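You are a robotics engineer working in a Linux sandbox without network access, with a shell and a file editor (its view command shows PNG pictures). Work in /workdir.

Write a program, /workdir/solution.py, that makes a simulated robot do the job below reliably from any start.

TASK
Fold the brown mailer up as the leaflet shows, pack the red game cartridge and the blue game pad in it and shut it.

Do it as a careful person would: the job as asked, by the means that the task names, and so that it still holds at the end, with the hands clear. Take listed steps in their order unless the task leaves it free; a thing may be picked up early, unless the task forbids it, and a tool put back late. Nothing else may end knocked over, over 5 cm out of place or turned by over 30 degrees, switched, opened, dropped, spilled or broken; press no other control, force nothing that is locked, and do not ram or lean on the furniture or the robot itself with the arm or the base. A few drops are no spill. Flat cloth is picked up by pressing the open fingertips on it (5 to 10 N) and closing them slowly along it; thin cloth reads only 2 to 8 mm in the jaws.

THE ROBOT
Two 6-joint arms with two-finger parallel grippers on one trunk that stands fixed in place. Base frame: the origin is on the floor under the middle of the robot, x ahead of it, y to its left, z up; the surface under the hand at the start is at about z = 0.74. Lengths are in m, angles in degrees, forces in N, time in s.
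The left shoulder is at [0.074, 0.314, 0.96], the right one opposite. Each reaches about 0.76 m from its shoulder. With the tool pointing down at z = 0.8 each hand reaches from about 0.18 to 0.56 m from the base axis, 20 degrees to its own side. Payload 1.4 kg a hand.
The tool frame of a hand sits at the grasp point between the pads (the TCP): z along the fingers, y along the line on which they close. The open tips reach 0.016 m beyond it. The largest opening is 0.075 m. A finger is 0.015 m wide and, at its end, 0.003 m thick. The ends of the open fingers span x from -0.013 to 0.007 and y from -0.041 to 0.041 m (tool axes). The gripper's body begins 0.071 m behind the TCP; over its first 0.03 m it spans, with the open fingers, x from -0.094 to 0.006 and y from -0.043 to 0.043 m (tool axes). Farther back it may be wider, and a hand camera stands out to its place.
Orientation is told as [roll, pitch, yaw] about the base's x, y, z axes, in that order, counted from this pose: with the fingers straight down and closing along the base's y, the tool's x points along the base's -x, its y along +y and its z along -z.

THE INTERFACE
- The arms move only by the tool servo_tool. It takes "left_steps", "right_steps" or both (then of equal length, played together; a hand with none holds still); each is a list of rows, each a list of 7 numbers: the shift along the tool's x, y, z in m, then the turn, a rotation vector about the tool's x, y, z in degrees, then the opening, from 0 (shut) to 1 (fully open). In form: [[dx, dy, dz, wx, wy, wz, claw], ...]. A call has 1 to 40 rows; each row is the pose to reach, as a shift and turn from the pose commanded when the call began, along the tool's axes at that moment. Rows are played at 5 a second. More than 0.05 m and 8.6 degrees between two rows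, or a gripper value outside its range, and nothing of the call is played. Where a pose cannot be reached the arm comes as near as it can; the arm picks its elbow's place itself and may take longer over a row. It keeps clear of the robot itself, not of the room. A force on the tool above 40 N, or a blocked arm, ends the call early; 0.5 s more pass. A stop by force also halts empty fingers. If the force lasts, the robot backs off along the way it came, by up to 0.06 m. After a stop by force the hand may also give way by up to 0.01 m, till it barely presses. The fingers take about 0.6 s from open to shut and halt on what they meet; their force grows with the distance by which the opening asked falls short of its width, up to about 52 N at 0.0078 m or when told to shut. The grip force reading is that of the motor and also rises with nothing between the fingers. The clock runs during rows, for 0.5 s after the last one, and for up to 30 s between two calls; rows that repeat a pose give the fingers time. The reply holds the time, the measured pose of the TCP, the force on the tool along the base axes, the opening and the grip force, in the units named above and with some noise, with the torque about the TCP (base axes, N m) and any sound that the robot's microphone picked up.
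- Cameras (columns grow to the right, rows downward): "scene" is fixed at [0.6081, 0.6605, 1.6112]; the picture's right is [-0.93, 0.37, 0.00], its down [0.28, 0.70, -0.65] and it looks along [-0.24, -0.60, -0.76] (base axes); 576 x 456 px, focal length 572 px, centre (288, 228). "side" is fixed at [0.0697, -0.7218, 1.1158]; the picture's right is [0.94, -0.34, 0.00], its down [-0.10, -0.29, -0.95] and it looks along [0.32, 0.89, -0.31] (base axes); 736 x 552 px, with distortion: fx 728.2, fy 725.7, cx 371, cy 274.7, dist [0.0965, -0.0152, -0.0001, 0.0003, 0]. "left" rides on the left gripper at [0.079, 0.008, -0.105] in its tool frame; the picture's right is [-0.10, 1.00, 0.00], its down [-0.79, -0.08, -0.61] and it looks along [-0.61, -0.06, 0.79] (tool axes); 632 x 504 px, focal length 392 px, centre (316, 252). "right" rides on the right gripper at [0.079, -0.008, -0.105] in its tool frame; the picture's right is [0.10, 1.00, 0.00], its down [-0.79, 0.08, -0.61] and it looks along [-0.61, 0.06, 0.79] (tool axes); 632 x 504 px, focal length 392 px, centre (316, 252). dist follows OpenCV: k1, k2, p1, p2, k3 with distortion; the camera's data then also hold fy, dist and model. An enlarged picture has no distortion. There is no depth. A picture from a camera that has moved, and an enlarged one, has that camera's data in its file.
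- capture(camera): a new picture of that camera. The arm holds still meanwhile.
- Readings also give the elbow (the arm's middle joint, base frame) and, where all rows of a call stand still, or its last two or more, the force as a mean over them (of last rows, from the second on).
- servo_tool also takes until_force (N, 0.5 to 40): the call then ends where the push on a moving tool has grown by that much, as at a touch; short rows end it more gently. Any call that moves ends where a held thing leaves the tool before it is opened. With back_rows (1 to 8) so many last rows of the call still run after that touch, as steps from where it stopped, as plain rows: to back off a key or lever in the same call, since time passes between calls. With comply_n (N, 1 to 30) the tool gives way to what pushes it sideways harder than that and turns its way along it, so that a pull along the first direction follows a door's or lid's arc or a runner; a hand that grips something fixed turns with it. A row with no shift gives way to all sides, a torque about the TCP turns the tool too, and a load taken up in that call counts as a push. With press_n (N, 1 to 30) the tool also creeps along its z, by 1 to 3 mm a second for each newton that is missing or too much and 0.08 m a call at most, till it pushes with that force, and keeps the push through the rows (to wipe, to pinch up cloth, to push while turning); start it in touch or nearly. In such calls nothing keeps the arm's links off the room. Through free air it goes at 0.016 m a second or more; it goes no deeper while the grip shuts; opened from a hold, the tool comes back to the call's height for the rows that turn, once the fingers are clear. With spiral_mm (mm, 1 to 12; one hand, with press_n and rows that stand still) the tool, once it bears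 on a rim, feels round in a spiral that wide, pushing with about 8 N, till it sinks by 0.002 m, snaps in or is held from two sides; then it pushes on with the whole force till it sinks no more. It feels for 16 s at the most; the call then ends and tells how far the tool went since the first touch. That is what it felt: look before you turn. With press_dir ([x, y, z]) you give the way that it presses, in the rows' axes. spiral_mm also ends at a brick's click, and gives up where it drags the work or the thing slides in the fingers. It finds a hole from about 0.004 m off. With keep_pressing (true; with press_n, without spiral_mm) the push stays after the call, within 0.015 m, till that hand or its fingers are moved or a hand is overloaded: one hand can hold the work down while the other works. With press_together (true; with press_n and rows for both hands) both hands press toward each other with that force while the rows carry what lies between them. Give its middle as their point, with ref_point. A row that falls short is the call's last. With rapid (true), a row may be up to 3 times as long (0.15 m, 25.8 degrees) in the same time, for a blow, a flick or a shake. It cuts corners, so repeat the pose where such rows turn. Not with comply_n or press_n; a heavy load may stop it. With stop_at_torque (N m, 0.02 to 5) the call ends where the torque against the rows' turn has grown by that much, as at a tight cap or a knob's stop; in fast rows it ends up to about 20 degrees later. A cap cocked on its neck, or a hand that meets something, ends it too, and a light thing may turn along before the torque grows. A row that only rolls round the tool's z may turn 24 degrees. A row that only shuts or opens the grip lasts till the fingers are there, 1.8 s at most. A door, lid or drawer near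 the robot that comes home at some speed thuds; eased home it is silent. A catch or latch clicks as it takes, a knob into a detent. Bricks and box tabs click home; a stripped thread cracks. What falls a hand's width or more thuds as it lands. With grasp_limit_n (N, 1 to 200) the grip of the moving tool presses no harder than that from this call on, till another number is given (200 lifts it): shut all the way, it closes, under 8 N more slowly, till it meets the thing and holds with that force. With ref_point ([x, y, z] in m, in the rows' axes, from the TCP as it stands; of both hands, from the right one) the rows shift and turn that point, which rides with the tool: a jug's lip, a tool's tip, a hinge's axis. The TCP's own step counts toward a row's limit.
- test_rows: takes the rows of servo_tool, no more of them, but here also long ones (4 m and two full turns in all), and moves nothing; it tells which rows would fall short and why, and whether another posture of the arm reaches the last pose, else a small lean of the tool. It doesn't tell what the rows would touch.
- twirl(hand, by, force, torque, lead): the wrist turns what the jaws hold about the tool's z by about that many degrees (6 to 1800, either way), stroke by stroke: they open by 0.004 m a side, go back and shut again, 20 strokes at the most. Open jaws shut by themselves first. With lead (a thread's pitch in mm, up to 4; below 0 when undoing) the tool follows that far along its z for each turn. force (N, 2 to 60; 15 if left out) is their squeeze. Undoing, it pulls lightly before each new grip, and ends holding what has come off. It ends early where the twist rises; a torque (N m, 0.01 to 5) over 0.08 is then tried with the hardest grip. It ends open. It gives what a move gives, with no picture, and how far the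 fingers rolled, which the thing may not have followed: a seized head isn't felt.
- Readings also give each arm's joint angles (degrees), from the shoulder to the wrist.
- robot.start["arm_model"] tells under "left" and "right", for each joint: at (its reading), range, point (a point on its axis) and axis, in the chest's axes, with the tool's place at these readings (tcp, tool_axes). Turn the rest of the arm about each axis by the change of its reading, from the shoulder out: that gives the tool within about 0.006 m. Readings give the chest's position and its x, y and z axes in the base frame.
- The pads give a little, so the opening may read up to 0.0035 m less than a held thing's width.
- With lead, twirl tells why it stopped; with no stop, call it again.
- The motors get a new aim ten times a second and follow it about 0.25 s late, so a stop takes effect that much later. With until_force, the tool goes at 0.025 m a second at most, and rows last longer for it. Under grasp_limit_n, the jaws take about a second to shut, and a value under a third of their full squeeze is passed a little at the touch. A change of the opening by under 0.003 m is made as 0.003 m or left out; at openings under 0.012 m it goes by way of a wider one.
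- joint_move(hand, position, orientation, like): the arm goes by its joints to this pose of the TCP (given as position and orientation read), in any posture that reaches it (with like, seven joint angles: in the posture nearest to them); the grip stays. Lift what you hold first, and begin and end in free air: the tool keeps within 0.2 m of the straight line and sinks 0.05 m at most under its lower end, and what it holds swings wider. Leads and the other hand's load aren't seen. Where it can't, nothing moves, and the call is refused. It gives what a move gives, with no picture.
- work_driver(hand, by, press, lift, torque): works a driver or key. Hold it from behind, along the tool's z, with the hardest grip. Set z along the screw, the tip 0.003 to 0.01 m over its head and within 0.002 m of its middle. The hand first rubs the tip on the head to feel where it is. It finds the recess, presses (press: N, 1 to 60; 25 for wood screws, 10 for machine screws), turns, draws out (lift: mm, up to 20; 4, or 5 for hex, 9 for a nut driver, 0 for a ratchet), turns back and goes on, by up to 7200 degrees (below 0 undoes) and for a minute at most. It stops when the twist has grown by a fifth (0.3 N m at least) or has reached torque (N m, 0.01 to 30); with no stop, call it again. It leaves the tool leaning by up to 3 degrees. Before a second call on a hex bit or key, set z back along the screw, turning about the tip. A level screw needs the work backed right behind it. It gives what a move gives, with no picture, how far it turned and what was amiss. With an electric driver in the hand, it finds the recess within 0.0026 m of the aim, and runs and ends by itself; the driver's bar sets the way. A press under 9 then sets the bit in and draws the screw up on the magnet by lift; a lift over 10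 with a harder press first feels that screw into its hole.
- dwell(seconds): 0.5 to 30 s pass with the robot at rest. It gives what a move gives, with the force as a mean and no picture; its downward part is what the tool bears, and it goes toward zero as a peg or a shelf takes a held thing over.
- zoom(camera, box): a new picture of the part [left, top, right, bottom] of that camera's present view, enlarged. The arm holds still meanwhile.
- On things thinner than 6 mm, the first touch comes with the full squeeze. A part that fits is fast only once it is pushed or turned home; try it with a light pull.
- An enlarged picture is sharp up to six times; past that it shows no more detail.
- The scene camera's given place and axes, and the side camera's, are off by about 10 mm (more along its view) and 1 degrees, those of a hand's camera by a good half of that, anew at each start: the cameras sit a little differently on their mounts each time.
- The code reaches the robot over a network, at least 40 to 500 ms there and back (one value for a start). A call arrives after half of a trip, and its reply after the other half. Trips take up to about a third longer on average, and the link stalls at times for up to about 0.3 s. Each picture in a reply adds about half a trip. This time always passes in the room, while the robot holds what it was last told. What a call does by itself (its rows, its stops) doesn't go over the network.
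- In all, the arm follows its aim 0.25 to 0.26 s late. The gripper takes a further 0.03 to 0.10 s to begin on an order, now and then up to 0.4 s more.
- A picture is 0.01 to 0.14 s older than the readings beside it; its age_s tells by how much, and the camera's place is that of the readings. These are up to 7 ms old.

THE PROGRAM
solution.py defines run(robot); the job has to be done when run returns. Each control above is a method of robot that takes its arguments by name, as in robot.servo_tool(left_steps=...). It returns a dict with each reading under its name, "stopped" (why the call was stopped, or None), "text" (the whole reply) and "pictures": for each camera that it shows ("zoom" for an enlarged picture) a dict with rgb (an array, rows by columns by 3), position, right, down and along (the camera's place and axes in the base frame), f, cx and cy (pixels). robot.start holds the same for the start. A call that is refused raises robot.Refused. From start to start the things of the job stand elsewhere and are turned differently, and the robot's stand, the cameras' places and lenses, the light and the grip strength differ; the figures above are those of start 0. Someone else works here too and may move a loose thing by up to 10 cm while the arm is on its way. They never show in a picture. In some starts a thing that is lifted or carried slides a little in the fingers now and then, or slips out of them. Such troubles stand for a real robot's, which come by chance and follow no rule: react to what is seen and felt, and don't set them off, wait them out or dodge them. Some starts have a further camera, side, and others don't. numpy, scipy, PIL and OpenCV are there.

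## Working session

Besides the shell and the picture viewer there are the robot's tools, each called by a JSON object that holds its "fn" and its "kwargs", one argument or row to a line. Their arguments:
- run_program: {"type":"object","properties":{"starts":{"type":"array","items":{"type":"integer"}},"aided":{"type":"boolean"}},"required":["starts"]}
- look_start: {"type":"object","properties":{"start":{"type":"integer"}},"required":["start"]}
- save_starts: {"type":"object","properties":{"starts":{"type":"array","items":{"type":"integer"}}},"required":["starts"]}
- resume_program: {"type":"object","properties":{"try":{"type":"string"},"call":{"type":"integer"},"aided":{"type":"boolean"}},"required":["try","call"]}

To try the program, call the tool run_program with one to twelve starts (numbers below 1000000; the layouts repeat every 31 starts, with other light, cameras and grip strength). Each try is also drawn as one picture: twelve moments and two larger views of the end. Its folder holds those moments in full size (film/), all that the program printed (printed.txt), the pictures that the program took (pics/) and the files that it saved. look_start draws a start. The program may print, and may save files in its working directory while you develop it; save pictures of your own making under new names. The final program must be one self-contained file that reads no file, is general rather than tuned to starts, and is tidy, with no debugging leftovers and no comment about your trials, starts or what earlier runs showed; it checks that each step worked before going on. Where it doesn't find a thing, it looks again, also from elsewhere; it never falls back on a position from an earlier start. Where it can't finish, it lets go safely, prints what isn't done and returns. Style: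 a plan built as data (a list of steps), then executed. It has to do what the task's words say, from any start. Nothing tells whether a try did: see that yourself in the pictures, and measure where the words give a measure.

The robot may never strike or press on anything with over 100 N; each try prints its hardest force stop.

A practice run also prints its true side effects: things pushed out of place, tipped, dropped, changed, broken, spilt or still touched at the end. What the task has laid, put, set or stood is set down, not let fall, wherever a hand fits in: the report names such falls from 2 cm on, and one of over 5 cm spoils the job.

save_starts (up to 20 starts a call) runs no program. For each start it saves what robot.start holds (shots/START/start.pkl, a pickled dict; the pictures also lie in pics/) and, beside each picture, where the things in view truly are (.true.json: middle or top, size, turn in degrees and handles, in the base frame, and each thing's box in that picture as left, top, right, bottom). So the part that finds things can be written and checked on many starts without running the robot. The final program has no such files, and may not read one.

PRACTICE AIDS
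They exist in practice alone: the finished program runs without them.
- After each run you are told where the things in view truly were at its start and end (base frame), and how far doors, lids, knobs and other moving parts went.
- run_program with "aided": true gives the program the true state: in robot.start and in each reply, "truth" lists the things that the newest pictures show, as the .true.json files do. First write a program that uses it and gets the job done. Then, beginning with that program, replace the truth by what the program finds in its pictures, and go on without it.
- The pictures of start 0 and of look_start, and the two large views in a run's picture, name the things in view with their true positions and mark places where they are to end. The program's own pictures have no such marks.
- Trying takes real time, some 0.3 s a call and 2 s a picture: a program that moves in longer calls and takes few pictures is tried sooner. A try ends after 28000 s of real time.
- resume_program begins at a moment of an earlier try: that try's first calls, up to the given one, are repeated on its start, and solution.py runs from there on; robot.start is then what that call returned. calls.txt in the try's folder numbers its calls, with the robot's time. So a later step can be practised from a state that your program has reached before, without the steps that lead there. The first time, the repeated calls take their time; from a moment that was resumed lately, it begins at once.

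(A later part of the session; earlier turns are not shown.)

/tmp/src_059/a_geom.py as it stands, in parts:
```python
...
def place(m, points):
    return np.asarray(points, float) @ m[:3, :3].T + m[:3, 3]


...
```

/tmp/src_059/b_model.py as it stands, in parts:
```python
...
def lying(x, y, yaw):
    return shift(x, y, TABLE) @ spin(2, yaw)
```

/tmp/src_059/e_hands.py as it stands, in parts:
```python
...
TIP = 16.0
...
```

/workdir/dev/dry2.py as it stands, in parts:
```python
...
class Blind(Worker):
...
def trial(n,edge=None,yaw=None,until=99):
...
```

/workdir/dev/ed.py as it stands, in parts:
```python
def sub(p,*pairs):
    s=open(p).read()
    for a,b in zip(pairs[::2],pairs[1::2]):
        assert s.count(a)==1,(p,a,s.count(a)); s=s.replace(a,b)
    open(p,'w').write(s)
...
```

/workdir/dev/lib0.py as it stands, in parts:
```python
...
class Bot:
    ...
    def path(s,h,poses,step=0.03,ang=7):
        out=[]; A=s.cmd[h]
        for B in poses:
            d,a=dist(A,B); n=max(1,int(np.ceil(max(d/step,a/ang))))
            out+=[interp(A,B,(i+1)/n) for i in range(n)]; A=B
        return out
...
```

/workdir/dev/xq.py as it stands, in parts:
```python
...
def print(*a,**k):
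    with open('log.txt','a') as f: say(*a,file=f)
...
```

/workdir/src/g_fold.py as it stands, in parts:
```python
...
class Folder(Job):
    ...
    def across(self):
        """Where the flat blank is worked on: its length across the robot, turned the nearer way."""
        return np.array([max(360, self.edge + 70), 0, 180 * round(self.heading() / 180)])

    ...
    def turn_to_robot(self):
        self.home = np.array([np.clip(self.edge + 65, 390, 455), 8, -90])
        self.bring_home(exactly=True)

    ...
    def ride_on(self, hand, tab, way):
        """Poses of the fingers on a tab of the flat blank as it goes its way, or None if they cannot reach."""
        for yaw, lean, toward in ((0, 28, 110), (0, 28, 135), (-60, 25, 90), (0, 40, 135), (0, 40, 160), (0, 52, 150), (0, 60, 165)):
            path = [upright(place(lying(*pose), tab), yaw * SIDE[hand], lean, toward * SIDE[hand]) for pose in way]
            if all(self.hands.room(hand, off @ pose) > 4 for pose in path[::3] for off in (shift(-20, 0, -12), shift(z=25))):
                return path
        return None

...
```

```bash
cd /workdir && cat src/f_job.py src/j_plan.py src/z_run.py
```

```text
from e_hands import *

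# ---------------------------------------------------------------- the job

ALONG_PANEL = np.array([[0, 0, -1, 0], [1, 0, 0, 0], [0, -1, 0, 0], [0, 0, 0, 1.0]])


def upright(spot, yaw=0.0, lean=0.0, toward=0.0):
    """Tool with its tips at a spot, fingers down, its body leaning toward a compass direction."""
    return shift(*spot) @ spin(2, toward) @ spin(1, lean) @ spin(2, yaw - toward) @ DOWN @ shift(z=-TIP)


def standing_by(hand):
    return upright((300, 330 * SIDE[hand], TABLE + 170))


def beside(crease, x, z, slope, camera, pitch=0.0, opening=0.0):
    """Tool with its outer fingertip at (x, z) of a crease's frame and its fingers rising from there at a slope.

    The camera is on the +y or -y side of that frame, and pitch leans the hand toward the camera."""
    return (crease @ shift(x, 0, z) @ spin(1, -slope) @ ALONG_PANEL @ spin(2, 90 - 90 * camera)
            @ spin(1, -pitch) @ shift(0, -camera * opening / 2, -TIP))


def pointing(tips, back, camera):
    """Tool with its tips at a spot, its body in one direction from there and its camera about in another."""
    z = -unit(np.asarray(back, float))
    y = unit(np.cross(z, camera))
    pose = shift(*tips)
    pose[:3, :3] = np.c_[np.cross(y, z), y, z]
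    return pose @ shift(z=-TIP)


def polar(radius, angle, outside=0.0):
    """A point of a panel that is folded by an angle, or that far outside of it, in the crease's frame."""
    return radius * cos(angle) + outside * sin(angle), radius * sin(angle) - outside * cos(angle)


class Shifted(Exception):
    """The mailer is not where the step took it to be."""


class Job:
    def __init__(self, robot):
        self.robot, self.casts, self.edge = robot, {}, 165.0
        self.hold, self.worker = None, "left"
        start = robot.start
        self.belief = Belief({hand: fit_mount(start["pictures"][hand], hand, start[hand + "_opening"] * 1000)[0]
                              for hand in HANDS})
        self.hands = Hands(robot, self.belief)

    # ------------------------------------------------------------ places

    def panels(self, **changed):
        angles = [changed.get(crease, self.belief.angle(crease)) for crease in CREASES]
        return self.belief.mailer() @ panel_frames(angles)

    def crease(self, name, along=0.0, **changed):
        """Frame on a crease: x out along the unfolded panel, z to the inside; along is a place on the flat blank."""
        parent, (x, y), axis, _ = PANELS[name]
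        origin = (along, y) if axis[0] else (x, along)
        return self.panels(**changed)[PANEL[parent]] @ shift(*origin) @ spin(2, atan2(axis[0], -axis[1]))

    def spot(self, x, y, z=0.0):
        return place(self.belief.mailer(), (x, y, z))

    def heading(self):
        return self.belief.x[2]

    @staticmethod
    def near_side(crease):
        """Which side of a crease's frame is toward the robot."""
        return -np.sign(crease[0, 1])

    def gaps(self, hand, pose, opening, other=None, panels=None):
        """How far a hand at this pose keeps from the table, the leaflet behind it, the other arm and the mailer."""
        balls = robot_balls(hand, pose, opening)
        other = self.hands.balls(OTHER[hand]) if other is None else other
        x, y, z, radius = (balls - (self.edge + 385, 0, TABLE, 0)).T
        return np.array([(z - radius).min() - 8, (np.maximum(0.3 * z - x, abs(y) - 330) - radius).min(), ball_gap(balls, other) - 25,
                         panel_gaps(balls, self.panels() if panels is None else panels).min()])

    # ------------------------------------------------------------ travelling

    def travel(self, hand, goal, opening=None):
        """Through free air to a pose, after the other hand has made way if it is free."""
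        other = OTHER[hand]
        if not (self.hold and self.hold.hand == other):
            passing = [robot_balls(hand, pose, OPEN) for pose in self._leg(hand, self.hands.aim(hand), goal)]
            if ball_gap(np.vstack(passing), self.hands.balls(other)) < 70:
                self.go_round(other, standing_by(other))
        self.go_round(hand, goal, opening)

    def go_round(self, hand, goal, opening=None):
        """Through free air to a pose, by the shortest way that keeps clear."""
        self.hands.anchor(hand)
        ends = [Stop(self.hands.aim(hand), self.hands.grip[hand]), Stop(goal, self.hands.grip[hand] if opening is None else opening)]
        other, panels = self.hands.balls(OTHER[hand]), self.panels()
        end_gaps = [self.gaps(hand, pose, grip, other, panels) for pose, grip, _ in ends]
        end_room = min(1, *(self.hands.room(hand, end.pose) for end in ends))

        def spare(pose, grip, _):
            need = np.minimum(*(gaps + 0.25 * norm(pose[:3, 3] - end.pose[:3, 3]) for gaps, end in zip(end_gaps, ends))).clip(max=18)
            return (self.gaps(hand, pose, grip, other, panels) - need).min() if self.hands.room(hand, pose) >= end_room else -99

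        nodes = ends + [Stop(way, grip) for pose, grip, _ in ends for far in (30, 80) for way in (pose @ shift(z=-far), shift(z=far) @ pose)]
        for count, slack in ((0, 2), (40, 2), (120, 10)):
            nodes = nodes[:10] + [node for node in self._waypoints(hand, ends, count) if spare(*node) > -slack]
            path = self._route(hand, nodes, lambda stop: spare(*stop) > -slack)
            if path:
                self.hands.go(hand, *path, pace=35)
                return
        raise Trouble(f"no free way for the {hand} hand")

    @staticmethod
    def _waypoints(hand, ends, count):
        """Poses scattered over the room between and above two ends."""
        chance = np.random.default_rng(0)
        for _ in range(count):
            part = chance.uniform()
            pose = arm_frames(hand, sum(w * joints_for(hand, end.pose)[0] for w, end in zip((1 - part, part), ends)))[-1]
            spot = ends[0].pose[:3, 3] * (1 - part) + ends[1].pose[:3, 3] * part + chance.uniform((-130, -110, 10), (60, 110, 190))
            pose = spin(2, joints_for(hand, pose)[0][0]) @ spin(1, chance.uniform(-45, 5)) @ spin(2, -joints_for(hand, pose)[0][0]) @ pose
            pose[:3, 3] = spot
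            yield Stop(pose, ends[1].grip)

    def _route(self, hand, nodes, clear):
        """The shortest clear chain of legs from the first node to the second."""
        cost = np.array([[25 + norm(twist(inverse(a.pose) @ b.pose) * (1, 1, 1, 2, 2, 2)) for b in nodes] for a in nodes])
        legs = {}
        for _ in range(150):
            length, before = dijkstra(cost, indices=0, return_predecessors=True)
            if np.isinf(length[1]):
                break
            chain = [1]
            while chain[0]:
                chain.insert(0, before[chain[0]])
            for a, b in zip(chain, chain[1:]):
                if (a, b) not in legs:
                    poses = self._leg(hand, nodes[a].pose, nodes[b].pose)
                    legs[a, b] = list(map(Stop, poses, np.linspace(nodes[a].grip, nodes[b].grip, len(poses) + 1)[1:]))
                    if not all(map(clear, legs[a, b][::-1])):
                        cost[a, b] = np.inf
                        break
            else:
                return [stop for leg in zip(chain, chain[1:]) for stop in legs[leg]]
        return None

    @staticmethod
    def _leg(hand, a, b):
        """Poses from a to b: the tips on a straight line, the hand turning as its joints would."""
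        (qa, _), (qb, _) = joints_for(hand, a), joints_for(hand, b)
        count = int(np.ceil(max(norm(b[:3, 3] - a[:3, 3]) / 25, norm(twist(inverse(a) @ b)[3:]) / 6) - 1e-3))
        poses = []
        for part in np.arange(1, count + 1) / max(count, 1):
            pose = arm_frames(hand, qa + (qb - qa) * part)[-1]
            pose[:3, 3] = a[:3, 3] + (b[:3, 3] - a[:3, 3]) * part
            poses.append(pose)
        return poses[:-1] + [b]

    def stand_by(self, hand):
        if norm(twist(inverse(self.hands.aim(hand)) @ standing_by(hand))) > 25:
            self.travel(hand, standing_by(hand))

    def let_go(self):
        """End the hold on the mailer, if there is one."""
        if self.hold:
            hand, pose, _, pinch = self.hold
            self.hold = None
            self.hands.go(hand, pose, pace=25, rest=0)
            if pinch:
                self.hands.set_grip(hand, 30)
            self.hands.go(hand, pose @ shift(z=-45), pace=20, rest=0)

    # ------------------------------------------------------------ looking

    def camera(self, hand, pose=None):
        return (self.hands.pose(hand) if pose is None else pose) @ self.belief.mounts[hand]

    def view(self, camera):
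        picture, hands = self.hands.snap(camera), self.hands
        if camera in HANDS:
            pose = self.camera(camera)
            arms = (ball_mask(picture, pose, hands.balls(OTHER[camera]), 8)
                    | hand_mask(picture, self.belief.mounts[camera], hands.opening(camera)))
        else:
            pose = camera_pose(picture)
            arms = ball_mask(picture, pose, np.vstack([hands.balls(hand) for hand in HANDS]), 8)
        return View(picture, pose, self.casts.setdefault(camera, colour_cast(picture)), arms)

    def glance(self, hand, doubtful=()):
        """Take a picture from where the hand is and fit the mailer to it."""
        return self.fit(self.view(hand), hand, doubtful)

    def fit(self, view, hand, doubtful=()):
        """Fit the mailer to a view; where it fits badly, see whether the mailer has been moved."""
        belief, reading = self.belief, self.hands.reading(hand)
        quality = belief.see(view, hand, reading, doubtful)
        if (quality or 0) < 0.5:
            pose = view.find_mailer(panel_frames(belief.x[ANGLES]), self.heading() + np.arange(-30, 31, 15), 0.6)
            if pose is not None and norm(pose[:2] - belief.x[:2]) < 140:
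                known = belief.x.copy(), belief.cov.copy()
                belief.put(pose, 10, 4)
                moved = belief.see(view, hand, reading, doubtful)
                if (moved or 0) > 0.75:
                    return moved
                belief.x, belief.cov = known
        return quality

    def viewpoints(self, hand, target, distances=(220, 280)):
        """Poses of the tool from which its camera has a target in the free, upper part of its picture."""
        toward_base = atan2(*(arm_base(hand)[:3, 3] - target)[1::-1])
        to_tool = spin(0, -13) @ inverse(self.belief.mounts[hand])
        for distance in distances:
            for rise, count in ((80, 6), (60, 10), (42, 12), (25, 12)):
                for bearing in toward_base + np.arange(count) * 360 / count:
                    for roll in (0, 50, -50):
                        pose = (shift(*target) @ spin(2, bearing) @ spin(1, -rise) @ shift(distance) @ spin(1, -90)
                                @ spin(2, -90 + roll) @ to_tool)
                        if self.hands.room(hand, pose) > 6:
                            yield pose

    def overlook(self, hand, target, distance=340):
        """A view of a place from as steeply above it as the arm can get."""
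        for pose in self.viewpoints(hand, np.array(target), (distance,)):
            if self.gaps(hand, pose, OPEN, robot_balls(OTHER[hand], standing_by(OTHER[hand]), OPEN)).min() > 25:
                self.travel(hand, pose, OPEN)
                break
        return self.view(hand)

    def overviews(self, hands, spots):
        """Views of the table, one after the other: by the scene camera, and by the hands at spots on their side."""
        yield self.view("scene")
        for hand in hands:
            for x, y in spots:
                yield self.overlook(hand, (x, y * SIDE[hand], TABLE))
            self.stand_by(hand)
            yield self.view("scene")

    def find_mailer(self, hand):
        """Search the table for the mailer, and make sure of it with a hand's camera."""
        self.stand_by(hand)
        self.let_go()
        self.stand_by(OTHER[hand])
        for view in self.overviews([hand, OTHER[hand]], ((420, 0), (420, 160), (560, 60))):
            pose = view.find_mailer(panel_frames(self.belief.x[ANGLES]), range(0, 360, 20))
            if pose is not None:
                known = self.belief.x[:3].copy()
                self.belief.put(pose, 20, 3)
                self.take_viewpoint(hand, (), ())
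                if (self.glance(hand) or 0) > FITS:
                    return True
                self.belief.put(known, 20, 3)
        return False

    def take_viewpoint(self, hand, creases, unlike):
        """Go where the named creases, or else the mailer's place, show best; not near the places of earlier pictures."""
        wanted = [crease_index(crease) for crease in creases] or [0, 1, 2]
        panels, other = self.panels(), self.hands.balls(OTHER[hand])
        target = np.mean([place(panels[PANEL[name]], CORNERS[PANEL[name]].mean(0)) for name in creases or ["base"]], 0)
        lens, now, best = self.robot.start["pictures"][hand], self.hands.aim(hand), []
        own = hand_mask(lens, self.belief.mounts[hand], OPEN)
        for pose in self.viewpoints(hand, target):
            camera = self.camera(hand, pose)
            if self.gaps(hand, pose, OPEN, other, panels).min() > 25 and all(norm(camera[:3, 3] - spot) > 90 for spot in unlike):
                effort = norm(joints_for(hand, pose)[0] - joints_for(hand, now)[0]) / 400
                best.append((self.belief.worth(lens, camera, own | ball_mask(lens, camera, other, 8), wanted) - effort, pose))
        if not best:
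            raise Trouble("there is no place to look from")
        self.travel(hand, max(best, key=lambda view: view[0])[1], OPEN)

    def look(self, hand, creases=(), unlike=()):
        """Look at the mailer until a picture fits, doubting more each time. Gives the place of the camera."""
        unlike = list(unlike)
        for attempt in range(4):
            if attempt == 2:
                self.find_mailer(hand)
            elif attempt:
                self.belief.jostle(12, 5, 4)
            self.take_viewpoint(hand, creases, unlike)
            unlike.append(self.camera(hand)[:3, 3])
            if (self.glance(hand, creases if attempt < 3 else CREASES) or 0) > FITS:
                return unlike[-1]
        raise Trouble("the mailer does not look as it should")

    def free_hand(self):
        return OTHER[self.hold.hand] if self.hold else self.worker

    def check(self, wanted):
        """Make sure that creases are folded to within their ranges; a doubtful picture calls for another."""
        hand, places, failed = self.free_hand(), [], False
        for _ in range(3):
            places.append(self.look(hand, list(wanted), places))
            wrong = [name for name, (least, most) in wanted.items() if not least <= self.belief.angle(name) <= most]
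            if wrong and failed:
                break
            if not wrong and all(self.belief.doubt(name) < 2.4 for name in wanted):
                return
            failed = bool(wrong)
        if wrong:
            raise Trouble(f"the {wrong[0]} stands at {self.belief.angle(wrong[0]):.0f} degrees")

    def survey(self):
        """Find the table's edge and the mailer, and learn the errors of both arms from it."""
        edges = []
        for hand in HANDS:
            self.stand_by(hand)
        for hand in HANDS:
            self.travel(hand, upright((250, 210 * SIDE[hand], TABLE + 220)), OPEN)
            edges.append(self.view(hand).table_edge())
        self.edge = max(edges)
        if not self.find_mailer("left"):
            raise Trouble("the mailer is nowhere to be seen")
        self.look("left", unlike=[self.camera("left")[:3, 3]])
        self.stand_by("left")
        self.look("right", unlike=[self.look("right")])
        self.stand_by("right")
from i_shut import *

# ---------------------------------------------------------------- the plan

# A step holds the mailer with one hand (or not), works on it, and checks what came of it.
Step = namedtuple("Step", "name hold work check")


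def folded(**ranges):
    return call("check", {name.replace("_", " "): angles for name, angles in ranges.items()})


ON_LID = call("press_flat", "flap", x=-15, y=135, yaw=300, lean=24, toward=296, opening=50, force=17)
ON_BASE = call("press_flat", "front", x=-35, y=24, yaw=60, lean=28, toward=60, opening=50, force=17)
ON_MIDDLE = call("press_flat", "back", x=30, y=0, yaw=0, lean=15, toward=270, opening=0, force=10)
BY_FRONT = call("hold_wall", "left", "front", along=62, radius=36, pitch=38)
BY_BACK = call("hold_wall", "left", "back", along=71, radius=48, pitch=-47)
BY_RIGHT_SIDE = call("hold_side", "right")
BY_FRONT_WITH = {hand: call("hold_wall", hand, "front", along=42, radius=40, pitch=28) for hand in HANDS}
BEHIND = call("back_up", "right")
EAR, WING = (70, 110), (82, 125)

PLAN = [
    Step("find the mailer", None, call("survey"), None),
    Step("clear the cartridge away", None, call("clear_away", CARTRIDGE), None),
    Step("clear the pad away", None, call("clear_away", PAD), None),
    Step("lay the blank across", None, call("lay_across"), None),
    Step("lift the flap's edge", ON_LID, call("fold_flat", "flap", along=0, reach=FLAP, peak=55, seconds=0.5), folded(flap=(20, 60))),
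    Step("raise the front wall", ON_BASE, call("fold_flat", "front", along=-35, reach=58, peak=112, seconds=3), folded(front=(48, 100))),
    Step("bend the front wall upright", None, call("bend_front"),
         folded(front=(83, 100), left_front_ear=(-45, 45), right_front_ear=(-45, 45))),
    Step("raise the back wall", ON_MIDDLE, call("raise_back"), folded(back=(38, 95))),
    Step("turn the mailer to the robot", None, call("turn_to_robot"), None),
    Step("bend the back wall upright", None, call("bend_back", "left"), folded(back=(66, 95))),
    Step("fold the right front ear in", BY_FRONT, call("fold_ear", "right", "front"), folded(right_front_ear=EAR)),
    Step("fold the right back ear in", BY_BACK, call("fold_ear", "right", "back"), folded(right_back_ear=EAR)),
    Step("fold the right side", BY_BACK, call("fold_side", "right"), call("check_side", "right")),
    Step("fold the left front ear in", BY_RIGHT_SIDE, call("fold_ear", "left", "front"), folded(left_front_ear=EAR)),
    Step("fold the left back ear in", BY_RIGHT_SIDE, call("fold_ear", "left", "back"), folded(left_back_ear=EAR)),
    Step("fold the left side", BY_RIGHT_SIDE, call("fold_side", "left"), call("check_side", "left")),
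    Step("pack the cartridge", None, call("pack", CARTRIDGE), call("check_packed", CARTRIDGE)),
    Step("pack the pad", None, call("pack", PAD), call("check_packed", PAD)),
    Step("fold the right wing in", BY_FRONT_WITH["left"], call("fold_wing", "right"), folded(right_wing=WING)),
    Step("fold the left wing in", BY_FRONT_WITH["right"], call("fold_wing", "left"), folded(left_wing=WING)),
    Step("bend the flap in", None, call("bend_flap", "left"), folded(flap=(45, 95), lid=(-15, 30))),
    Step("shut the lid", BEHIND, call("shut_lid", "left"), folded(lid=(82, 100))),
]


class Worker(Shutter):
    """Carries steps out, and tries again where they fail."""
    holding, patience = None, 4

    def carry_out(self, step):
        self.failures, self.leeway = 0, 2.0
        while True:
            try:
                self.attempt(step)
                return
            except Shifted:
                self.leeway *= 1.5
                if self.leeway > 60:
                    raise Trouble("the mailer does not stay in place")
            except (Trouble, self.robot.Refused) as trouble:
                self.failures, self.leeway = self.failures + 1, 2.0
                print(f"{step.name}: {trouble}")
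                if self.failures == self.patience:
                    raise
                self.withdraw()
                if self.is_done(step):
                    return

    def attempt(self, step):
        if step.hold is not self.holding or not self.hold:
            if self.hold:
                self.stand_by(OTHER[self.hold.hand])
            self.let_go()
            self.bring_home(exactly=self.failures > 0)
            self.holding = step.hold
            if step.hold:
                step.hold(self)
                self.belief.jostle(2, 1)
        step.work(self)
        if step.check:
            step.check(self)

    def is_done(self, step):
        """Whether a step that failed has had its effect all the same."""
        try:
            (step.check or call("look", self.worker))(self)
            return bool(step.check)
        except Trouble:
            return False

    def withdraw(self):
        """Let go of everything and bring both hands clear."""
        hands = self.hands
        if self.carried:
            hand, self.carried = self.carried.hand, None
            if hands.opening(hand) > 30:
                hands.go(hand, shift(z=TABLE + TIP + 4 - hands.pose(hand)[2, 3]) @ hands.pose(hand), pace=6)
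        for hand in sorted(HANDS, key=lambda hand: bool(self.hold) and hand == self.hold.hand):
            if self.hold and hand == self.hold.hand:
                self.let_go()
            self.back_off(hand)
            self.stand_by(hand)
        self.belief.jostle(5, 3, 3)

    def back_off(self, hand):
        """Stop pushing, let go of what is between the fingers, and draw them away from the mailer."""
        hands, pose = self.hands, self.hands.pose(hand)
        if self.gaps(hand, pose, hands.opening(hand)).min() < 10:
            hands.go(hand, pose)
            if hands.opening(hand) > hands.grip[hand] + 1:
                hands.set_grip(hand, min(hands.opening(hand) + 14, OPEN), pace=6)
            ways = [way for far in (60, 30) for way in (pose @ shift(z=-far), shift(z=far) @ pose) if hands.room(hand, way) > 1]
            hands.go(hand, *ways[:1] or [pose])
from j_plan import *

def run(robot):
    worker, done = Worker(robot), 0
    try:
        for step in PLAN:
            worker.carry_out(step)
            done += 1
    except (Trouble, robot.Refused):
        print("Not done:", "; ".join(step.name for step in PLAN[done:]))
    try:
        worker.withdraw()
    except (Trouble, robot.Refused) as trouble:
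        print("The hands could not be brought clear:", trouble)
    if done == len(PLAN):
        print("The mailer is folded, packed and shut.")
```

```bash
cd /workdir && cat src/h_pack.py src/i_shut.py; cat dev/w13.py; cat dev/dry2.py; cat dev/y1.py; cat dev/tr.sh; cat dev/lg.sh
```

```text
from g_fold import *

# ---------------------------------------------------------------- packing

# Ways to take an item, the best first: how far the hand leans, how far its tips are from the middle, and its turn.
GRASPS = [(pitch, along, turn) for turn in (0, 90) for pitch, along in ((10, -5), (20, -5), (30, -8), (40, -18), (50, -28), (58, -32))]


def grasp(pitch, along):
    """Tool across an item, in the item's frame."""
    return upright((along, 0, 5 + 6 * sin(pitch)), 0, pitch, 180)


class Packer(Folder):
    def __init__(self, robot):
        super().__init__(robot)
        self.places, self.carried = {}, None

    def seek(self, item):
        for view in self.overviews([item.hand, OTHER[item.hand]], ((400, 290), (400, 90), (580, 290), (580, 90), (400, 450))):
            where = view.find_item(item)
            if where is not None:
                return where
        raise Trouble(f"the {item.name} is nowhere to be seen")

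    def way_to_take(self, item, where):
        """The item's frame, turned to suit the arm, and the best grasp that is in reach."""
        ways = [way for way in GRASPS if not way[2] or item.length < OPEN - 6]
        rooms = np.array([[min(self.hands.room(item.hand, shift(z=z) @ where @ spin(2, turn + flip) @ grasp(*way)) for z in (0, 25))
                           for flip in (0, 180)] for *way, turn in ways])
        best = np.argmax(np.minimum(rooms.max(1), 8))
        return where @ spin(2, ways[best][2] + 180 * rooms[best].argmax()), ways[best]

    def hover(self, item):
        """Bring the open hand over an item. Gives the item's frame as seen from there, and the grasp."""
        where = self.places.pop(item, None)
        self.stand_by(OTHER[item.hand])
        for aside in (0, 0, 20, -20, 35, -35):
            where, way = self.way_to_take(item, self.seek(item) if where is None else where)
            pose = where @ grasp(*way[:2]) @ shift(abs(aside), aside, -70)
            while self.hands.room(item.hand, pose) < 2 and pose[0, 3] > 400:
                pose = shift(-10) @ pose
            self.travel(item.hand, pose, OPEN)
            seen = self.view(item.hand).find_item(item)
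            if seen is not None and norm((seen - where)[:3, 3]) < 15:
                self.places[item] = seen
                return self.way_to_take(item, seen)
            where = seen
        raise Trouble(f"the {item.name} does not show from above")

    def pick(self, item, where, way):
        """Take an item just off the table. Gives the tool's pose in the item's frame."""
        hand, hands, pose = item.hand, self.hands, where @ grasp(*way[:2])
        self.travel(hand, shift(z=25) @ pose, OPEN)
        hands.settle(hand, shift(z=25) @ pose, 1.5)
        hands.go(hand, hands.lead(hand, shift(z=25) @ pose) @ pose, pace=8)
        if hands.pose(hand)[2, 3] > pose[2, 3] + 7:
            raise Trouble(f"the fingers came down on the {item.name}")
        hands.settle(hand, pose, 1.5, 2)
        hands.go(hand, Stop(hands.aim(hand), 0), pace=8, rest=3)
        held = inverse(where) @ hands.pose(hand)
        self.carried = item
        self.note(hand, f"picked {twist(inverse(pose) @ hands.pose(hand))}")  # dev
        self.carry(item, shift(z=20) @ pose)
        return shift(y=-held[1, 3]) @ spin(2, -atan2(-held[0, 1], held[1, 1])) @ held

    def carry(self, item, *stops, **options):
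        self.hands.go(item.hand, *stops, **options)
        if self.hands.opening(item.hand) < item.width - 8:
            raise Trouble(f"the {item.name} is not in the fingers")

    def set_down(self, item, pose, lead, opening):
        self.carry(item, down(lead @ pose, 1), pace=5, rest=2)
        self.note(item.hand, f"put {twist(inverse(pose) @ self.hands.pose(item.hand))}")  # dev
        self.hands.set_grip(item.hand, opening, pace=6)
        self.carried = None

    def clear_away(self, item):
        """Move an item to where it is in easy reach and clear of all that the mailer will do."""
        hand, hands, goal = item.hand, self.hands, self.across()
        swept = np.vstack([place(lying(*pose), RIM_POINT[::6]) for pose in np.linspace(self.belief.x[:3], goal, 9)])
        free = lambda spot: min(norm(swept[:, :2] - spot).min() - 85, norm(spot - goal[:2]) - 325)
        where, way = self.hover(item)
        if free(where[:2, 3]) < 0 or way != GRASPS[0]:
            spots = [np.array((x, y * SIDE[hand])) for x in np.arange(goal[0], min(self.edge + 300, 541), 20) for y in range(340, item.farthest, 20)]
            spot = max(spots, key=lambda spot: min(free(spot), 10) - norm(spot - where[:2, 3]) / 50)
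            held = self.pick(item, where, way)
            pose = self.roomiest(hand, [lying(*spot, yaw) @ held for yaw in (0, 30 * SIDE[hand])], lambda pose: [pose])
            self.carry(item, *self._leg(hand, hands.aim(hand), shift(z=20) @ pose), pace=25)
            hands.settle(hand, shift(z=20) @ pose, 2)
            self.set_down(item, pose, hands.lead(hand, shift(z=20) @ pose), OPEN)
            self.places[item] = pose @ inverse(held)
            if free(self.hover(item)[0][:2, 3]) < min(free(spot), 0) - 15:
                raise Trouble(f"the {item.name} is still in the way")
        self.stand_by(hand)

    def pack(self, item):
        """Lay an item into the mailer, on what is there. The hand leans away from the open lid."""
        hand, hands, level = item.hand, self.hands, item.level
        if self.hover(item)[1] != GRASPS[0]:
            self.clear_away(item)
        held = self.pick(item, *self.hover(item))
        at = lambda x, y, z, roll: (self.belief.mailer() @ shift(x * OUTWARD[hand], y, z + item.width / 2 * sin(roll))
                                    @ spin(0, roll) @ spin(2, 90 + 90 * OUTWARD[hand]) @ held)
        over, near = at(0, -6, 72, 15), at(0, 2 - level / 5, CARD + level + 14, 10)
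        self.carry(item, *self._leg(hand, hands.aim(hand), at(190, -6, 20, 15)), at(165, -6, 75, 15), over, pace=25)
        hands.settle(hand, over)
        self.carry(item, hands.lead(hand, over) @ near, pace=8)
        hands.settle(hand, near)
        lead = hands.lead(hand, near)
        self.set_down(item, at(0, 4 - level / 5, CARD + level, 10), lead, item.width + 5)
        hands.go(hand, lead @ near, lead @ over, pace=10)
        self.places.pop(item)
        self.belief.jostle(2, 1)

    def check_packed(self, item):
        """Make sure that an item lies within the walls."""
        for hand in (item.hand, OTHER[item.hand]):
            view = self.overlook(hand, self.spot(0, -10, 20), 230)
            self.fit(view, hand)
            points = view.on_plane(np.argwhere(view.tinted(item, 0.4) & ~view.arms)[:, ::-1], TABLE + CARD + item.level + 12)
            points = place(inverse(self.belief.mailer()), points)[:, :2]
            inside = points[(abs(points) < (78, 52)).all(1)]
            self.note(hand, f"packed {len(inside)} of {(norm(points) < 140).sum()} area {len(inside) > 3 and cv2.contourArea(cv2.convexHull(np.float32(inside)))}")  # dev
            if len(inside) > 0.9 * (norm(points) < 140).sum() + 50:
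                if cv2.contourArea(cv2.convexHull(np.float32(inside))) > 0.5 * item.length * item.width:
                    return
        raise Trouble(f"the {item.name} is not in the mailer")
from h_pack import *

# ---------------------------------------------------------------- shutting

LID, FLAP, PALM = 94.4, 51.6, 84.0


class Shutter(Packer):
    def fold_wing(self, side):
        name, peak = side + " wing", 158
        over = lambda a, radius=36, height=48: self.tab_pose(name, a, radius, height, ((5, 63, 20), (47, 65, 70)))
        behind = min(self.belief.angle(name), 60) - 17
        self.approach(side, over(behind, 40), 0, (over(behind, 70, 58) - over(behind, 40))[:3, 3])
        crease = self.crease(name, 155)
        self.note(side, "behind", crease)  # dev
        self.sweep(side, crease, over, behind, peak, 2.2, 3.5, 36)
        self.hands.wait(6)
        self.note(side, "held", crease)  # dev
        self.hands.go(side, *map(over, np.linspace(peak, 70, 5)), over(60, 70, 58), pace=16, rest=0)
        self.belief.expect(name, 92, 6)
        self.note(side, "wing")  # dev

    def bend_flap(self, hand):
        """With the open fingers on both sides of the lid, the palm bends the flap over."""
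        hands, peak = self.hands, 114
        crease = self.crease("flap", 28 * OUTWARD[hand])

        def cage(angle, above=0):
            x, z = np.add(polar(FLAP, angle), polar(above, 22, 57))
            return beside(crease, x, z, 22, -OUTWARD[hand], 28, OPEN) @ shift(-6, 0, PALM)

        angle = self.belief.angle("flap")
        self.approach(hand, cage(angle, 15), OPEN, (cage(angle, 90) - cage(angle, 15))[:3, 3])
        hands.settle(hand, cage(angle, 15), 1.5)
        hands.go(hand, *[down(cage(a), np.interp(a, (30, 60), (0, 3.5))) for a in np.linspace(angle, peak, 8)], pace=8, rest=5)
        self.note(hand, "cage", crease)  # dev
        hands.go(hand, *map(cage, (90, 70, 55)), cage(55, 90), pace=14)
        self.belief.expect("flap", 56, 6)
        self.note(hand, "flap")  # dev

    def on_lid(self, hand, x, z, slope, opening, force=0.0):
        """The open fingers across the lid's crease, the hind tip at (x, z) of that crease."""
        return down(beside(self.crease("lid"), x, z, slope, -OUTWARD[hand], 20, opening) @ shift(-6), force, opening)

    @staticmethod
    def wedge(lid, flap, off=0.0):
        """Place, slope and opening of fingers that have one tip on the lid and the other on the flap."""
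        slope = np.interp(lid, (0, 20, 67), (14, 10, 27))
        front = np.add(polar(LID, lid), polar(35, lid + flap, CARD / 2 + off))
        across, normal = np.array(polar(0, slope, 1)), np.array(polar(0, lid, 1))
        opening = min((CARD / 2 + off - front @ normal) / (across @ normal), OPEN)
        return *(front + opening * across), slope, opening

    def back_up(self, hand):
        """Set the shut fingers behind the back wall, so that the mailer cannot slide away."""
        side = OUTWARD[hand]
        behind = lambda y: self.belief.mailer() @ pointing((0, y, 34), (0.93 * side, 0.12, 0.35), (0, -1, 0))
        self.approach(hand, behind(66), 0, self.belief.mailer()[:3, :3] @ (20 * side, 12, 12))
        self.hands.settle(hand, behind(66), 1.5)
        self.hands.go(hand, self.hands.lead(hand, behind(66)) @ behind(56), pace=4)
        self.hands.settle(hand, behind(56), 1.5, 1)
        self.hold = Hold(hand, behind(66), 0, False)
        self.note(hand, f"backs {place(inverse(self.belief.mailer()) @ self.hands.pose(hand), (0, 0, TIP))}")  # dev

    def shut_lid(self, hand):
        """One fingertip keeps the flap bent while the other tips the lid, until the flap is behind the front wall."""
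        hands, bent = self.hands, 118
        wedge = lambda lid, flap, off=0.0: self.on_lid(hand, *self.wedge(lid, flap, off), np.interp(flap, (60, 100), (0, 2.5)))
        lid, flap = self.belief.angle("lid"), self.belief.angle("flap")
        start = wedge(lid, flap, 8)
        self.approach(hand, start.pose, start.grip, (0, 0, 20))
        way = ((lid + 2, 65, 3), (lid + 4, 80, 1), (lid + 6, 95), (lid + 10, 108), (max(25, lid + 11), 114), (max(38, lid + 12), bent), (50, bent))
        hands.go(hand, *[wedge(*stop) for stop in way], pace=5)
        hands.settle(hand, wedge(50, bent).pose, 1.5)
        self.note(hand, "settled")  # dev
        lead = hands.lead(hand, wedge(50, bent).pose)
        hands.go(hand, *[Stop(lead @ wedge(a, bent).pose, wedge(a, bent).grip) for a in (58, 58, 66)], pace=4, rest=3)
        self.note(hand, "in")  # dev
        along = norm(self.wedge(66, bent)[:2])
        press = lambda angle, slope, opening, force: self.on_lid(hand, *polar(along, angle, CARD / 2), slope, opening, force)
        hands.go(hand, press(67, 14, 52, 4), press(70, 5, OPEN, 4), pace=6)
        self.note(hand, "opened")  # dev
        hands.go(hand, press(80, 5, OPEN, 6), press(90, 5, OPEN, 8), press(90, 5, OPEN, 12), pace=5)
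        self.note(hand, "down")  # dev
        hands.wait(8)
        hands.go(hand, press(90, 5, OPEN, 0), shift(z=40) @ press(90, 5, OPEN, 0).pose)
        self.let_go()
        self.belief.expect("lid", 88, 4)
        self.belief.expect("flap", 91, 2)
        self.note(hand, "shut")  # dev
from dry2 import *
A=Blind.drag_paths
def dp(j,s,g):
    p,w=A(j,s,g); print('  drag',s.round(),w.round(),{h:[place(q[k],(0,0,TIP))[:2].round() for k in (0,-1)] for h,q in p.items()}); return p,w
Blind.drag_paths=dp
for a in sys.argv[1:]:
    XA,X=map(int,a.split(','))
    def turn(j): j.home=np.array([X,8,-90]); j.bring_home(True)
    Blind.across=lambda j: np.array([XA,0,180*round(j.heading()/180)])
    Blind.turn_to_robot=turn; print('X',a); j=trial(11,until=9 if X==0 else 99)
"""dry2.py starts...: the whole plan on a kinematic stand-in"""
import sys; sys.path[:0]=['/workdir/src','/workdir/dev']
from xq import *
from builtins import print
import io, contextlib, traceback
class Dry:
    Refused=RuntimeError
    def __init__(s,start):
        s.start=dict(pickle.load(open(f'/workdir/shots/{start}/start.pkl','rb'))); s.t=0; s.pics=s.start['pictures']
        s.cmd={h:read_pose(s.start,h) for h in HANDS}; s.op={h:75. for h in HANDS}; s.start.update(s.reply())
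    def reply(s):
        r=dict(stopped=None,text='click',time_s=round(s.t,1),pictures=s.pics)
        for h in HANDS:
            m=s.cmd[h]@DOWN
            r.update({h+'_position':m[:3,3]/1000,h+'_orientation':Rotation.from_matrix(m[:3,:3]).as_euler('xyz',degrees=True),h+'_contact_force':[0,0,0],h+'_ft_torque':[0,0,0],h+'_opening':max(s.op[h],4.5)/1000,h+'_gripper_force':0})
        return r
    def servo_tool(s,**kw):
        for h in HANDS:
            if h+'_steps' in kw:
                rows=kw[h+'_steps']; n=len(rows); last=np.eye(4)
                for r in rows:
                    m=motion(np.multiply(r[:6],(1e3,1e3,1e3,1,1,1))); d=twist(inverse(last)@m); last=m
                    assert norm(d[:3])<=50 and norm(d[3:])<=8.6,d
                s.cmd[h]=s.cmd[h]@m; s.op[h]=rows[-1][6]*75
        s.t+=n/5+0.8; return s.reply()
    def dwell(s,seconds): s.t+=seconds; return s.reply()
    def capture(s,camera): s.t+=.5; return s.reply()
def truths(n):
    T={}
    for c in ('left','right','scene'):
        T.update({t['name']:t for t in json.load(open(f'/workdir/shots/{n}/pics/000_{c}.true.json'))['things']})
    return T
EDGE={11:390,27:345,4:320,17:320,24:320}
class Blind(Worker):
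    def note(j,*a): pass
    def view(j,camera):
        j.hands.snap(camera); j.pics+=1
        class V:
            def table_edge(v): return j.E
            def find_mailer(v,*a): return j.M
            def find_item(v,item): return j.places.get(item,j.I[item]) if item not in j.moved else j.moved[item]
        return V()
    def glance(j,h,doubtful=()):
        j.view(h); j.belief.cov[:22,:22]=np.eye(22)*.3; return .9
    def carry(j,item,*s,**o): j.hands.go(item.hand,*s,**o)
    def set_down(j,item,pose,lead,opening):
        super().set_down(item,pose,lead,opening); j.moved[item]=pose@inverse(j.heldp)
    def pick(j,item,where,way):
        j.heldp=super().pick(item,where,way); j.log.append(f'{item.name[:3]}{way}'); return j.heldp
    def check_packed(j,item): j.overlook(item.hand,j.spot(0,-10,20),230)
def trial(n,edge=None,yaw=None,until=99):
    T=truths(n); j=Blind(Dry(n)); t=T['brown mailer']; j.pics=0; j.log=[]; j.moved={}
    j.E=edge or EDGE.get(n,165); j.M=np.array([t['centre'][0]*1000,t['centre'][1]*1000,t['yaw'] if yaw is None else yaw])
    j.I={i:lying(T[i.name]['centre'][0]*1000,T[i.name]['centre'][1]*1000,T[i.name]['yaw']+90) if i.name in T else lying(420,330*SIDE[i.hand],0) for i in (CARTRIDGE,PAD)}
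    t0=time.process_time(); bad=[]
    for k,step in enumerate(PLAN[:until]):
        try: j.leeway=99; j.attempt(step)
        except Trouble as e:
            fr=[f.name for f in traceback.extract_tb(e.__traceback__)][2:5]; bad.append(f'{k} {step.name}: {e} {fr}')
            if k<4: break
            j.hold=None; j.hands.robot.cmd={h:standing_by(h) for h in HANDS}; j.hands.reply=j.hands.robot.reply(); j.hands.sent=dict(j.hands.robot.cmd)
    print(n,j.M,f't={j.hands.robot.t:.0f} pics={j.pics} cpu={time.process_time()-t0:.0f}',j.log,{i.name[:3]:m[:2,3].round() for i,m in j.moved.items()} if until<9 else '',*['\n    '+b for b in bad],flush=True)
    return j
if __name__=='__main__':
    for n in sys.argv[2:] or range(31): trial(int(n),until=int(sys.argv[1]))
from xq import *
def run(robot):
    j=dev_job(robot); j.teach=False; j.patience=3; play(j)
#!/bin/bash
# tr.sh RUN: troubles per start
for d in /workdir/runs/$1_start*; do echo "-- ${d##*start}: shifted $(grep -c shifted $d/log.txt) poorfit $(grep -cE 'q0\.[0-5]|q0\.6[0-4]? ' $d/log.txt) POSE $(grep -c 'POSE!' $d/log.txt)"; grep -E "^[a-z]|leant|out of reach|thud|crack" $d/log.txt | sed "s/ (the readings.*//; s/approached as far.*(row//" | cut -c1-${2:-120} | uniq; done
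#!/bin/bash
# lg.sh RUN START STEP [width] [grep]: log of one step
awk -v k=$3 'BEGIN{on=(k==0)} on{print} /^== /{on=($2==k-1)}' /workdir/runs/$1_start$2/log.txt | grep -E "${5:-.}" | sed 's/array//g; s/  */ /g; s/\[ /[/g' | cut -c1-${4:-170}
```

```bash
cd /workdir && cat dev/ed.py && python3 - <<'E'
import sys; sys.path.insert(0,'dev')
from ed import *
sub('src/g_fold.py','np.array([max(360, self.edge + 70), 0,','np.array([np.clip(self.edge + 70, 360, 445), 0,',
 'np.clip(self.edge + 65, 390, 455)','np.clip(self.edge + 65, 390, 422)',
 '''        for yaw, lean, toward in ((0, 28, 110),''','''        if min(place(lying(*pose), tab)[0] for pose in way) < self.edge + 5:
            return None
        for yaw, lean, toward in ((0, 28, 110),''')
E
cat > dev/w13.py <<'E'
from dry2 import *
A=Blind.drag_paths
def dp(j,s,g):
    p,w=A(j,s,g); print('  drag',s.round(),w.round(),{h:[place(q[k],(0,0,TIP))[:2].round() for k in (0,-1)] for h,q in p.items()}); return p,w
Blind.drag_paths=dp
for n in sys.argv[2:]: trial(int(n),until=int(sys.argv[1]))
E
./run.sh dev/w13.py 4 11 27 4 17 24
```

```text
def sub(p,*pairs):
    s=open(p).read()
    for a,b in zip(pairs[::2],pairs[1::2]):
        assert s.count(a)==1,(p,a,s.count(a)); s=s.replace(a,b)
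    open(p,'w').write(s)
def cut(p,a,b,new):
    s=open(p).read(); i=s.index(a); j=s.index(b,i) if b else len(s); open(p,'w').write(s[:i]+new+s[j:])
  drag [517. -23. 129.] [445.   0. 144.] {'left': [array([513., 105.]), array([408., 123.])], 'right': [array([ 456., -194.]), array([ 431., -181.])]}
  drag [445.   0. 144.] [445.   0. 180.] {'left': [array([573.,   4.]), array([547.,  78.])], 'right': [array([ 431., -181.]), array([ 539., -155.])]}
11 [517. -23. 129.] t=149 pics=17 cpu=8 ['red(30, -8, 90)', 'blu(50, -28, 0)'] {'red': array([525., 340.]), 'blu': array([ 525., -360.])}
  drag [ 454.   10. -149.] [ 415.    0. -180.] {'left': [array([501., 129.]), array([517.,  78.])], 'right': [array([614., -74.]), array([ 509., -155.])]}
27 [ 454.   10. -149.] t=119 pics=15 cpu=3 ['red(10, -5, 0)', 'blu(10, -5, 0)'] {'red': array([415., 340.]), 'blu': array([ 515., -340.])}
  drag [467.  50. 113.] [390.   0. 153.] {'left': [array([499., 174.]), array([334., 116.])], 'right': [array([361., -97.]), array([ 404., -181.])]}
  drag [390.  -0. 153.] [390.   0. 180.] {'left': [array([516.,  24.]), array([492.,  78.])], 'right': [array([ 404., -181.]), array([ 484., -155.])]}
4 [467.  50. 113.] t=123 pics=16 cpu=4 ['blu(10, -5, 0)'] {'blu': array([ 510., -340.])}
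  drag [480. 122. 126.] [390.   0. 180.] {'left': [array([603.,  85.]), array([492.,  78.])], 'right': [array([410., -45.]), array([ 484., -155.])]}
17 [480. 122. 126.] t=108 pics=14 cpu=3 ['blu(10, -5, 0)'] {'blu': array([ 530., -340.])}
  drag [494. -56. 158.] [390.   0. 180.] {'left': [array([618., -22.]), array([492.,  78.])], 'right': [array([ 523., -235.]), array([ 484., -155.])]}
24 [494. -56. 158.] t=100 pics=14 cpu=6 ['red(10, -5, 0)'] {'red': array([490., 340.])}
```

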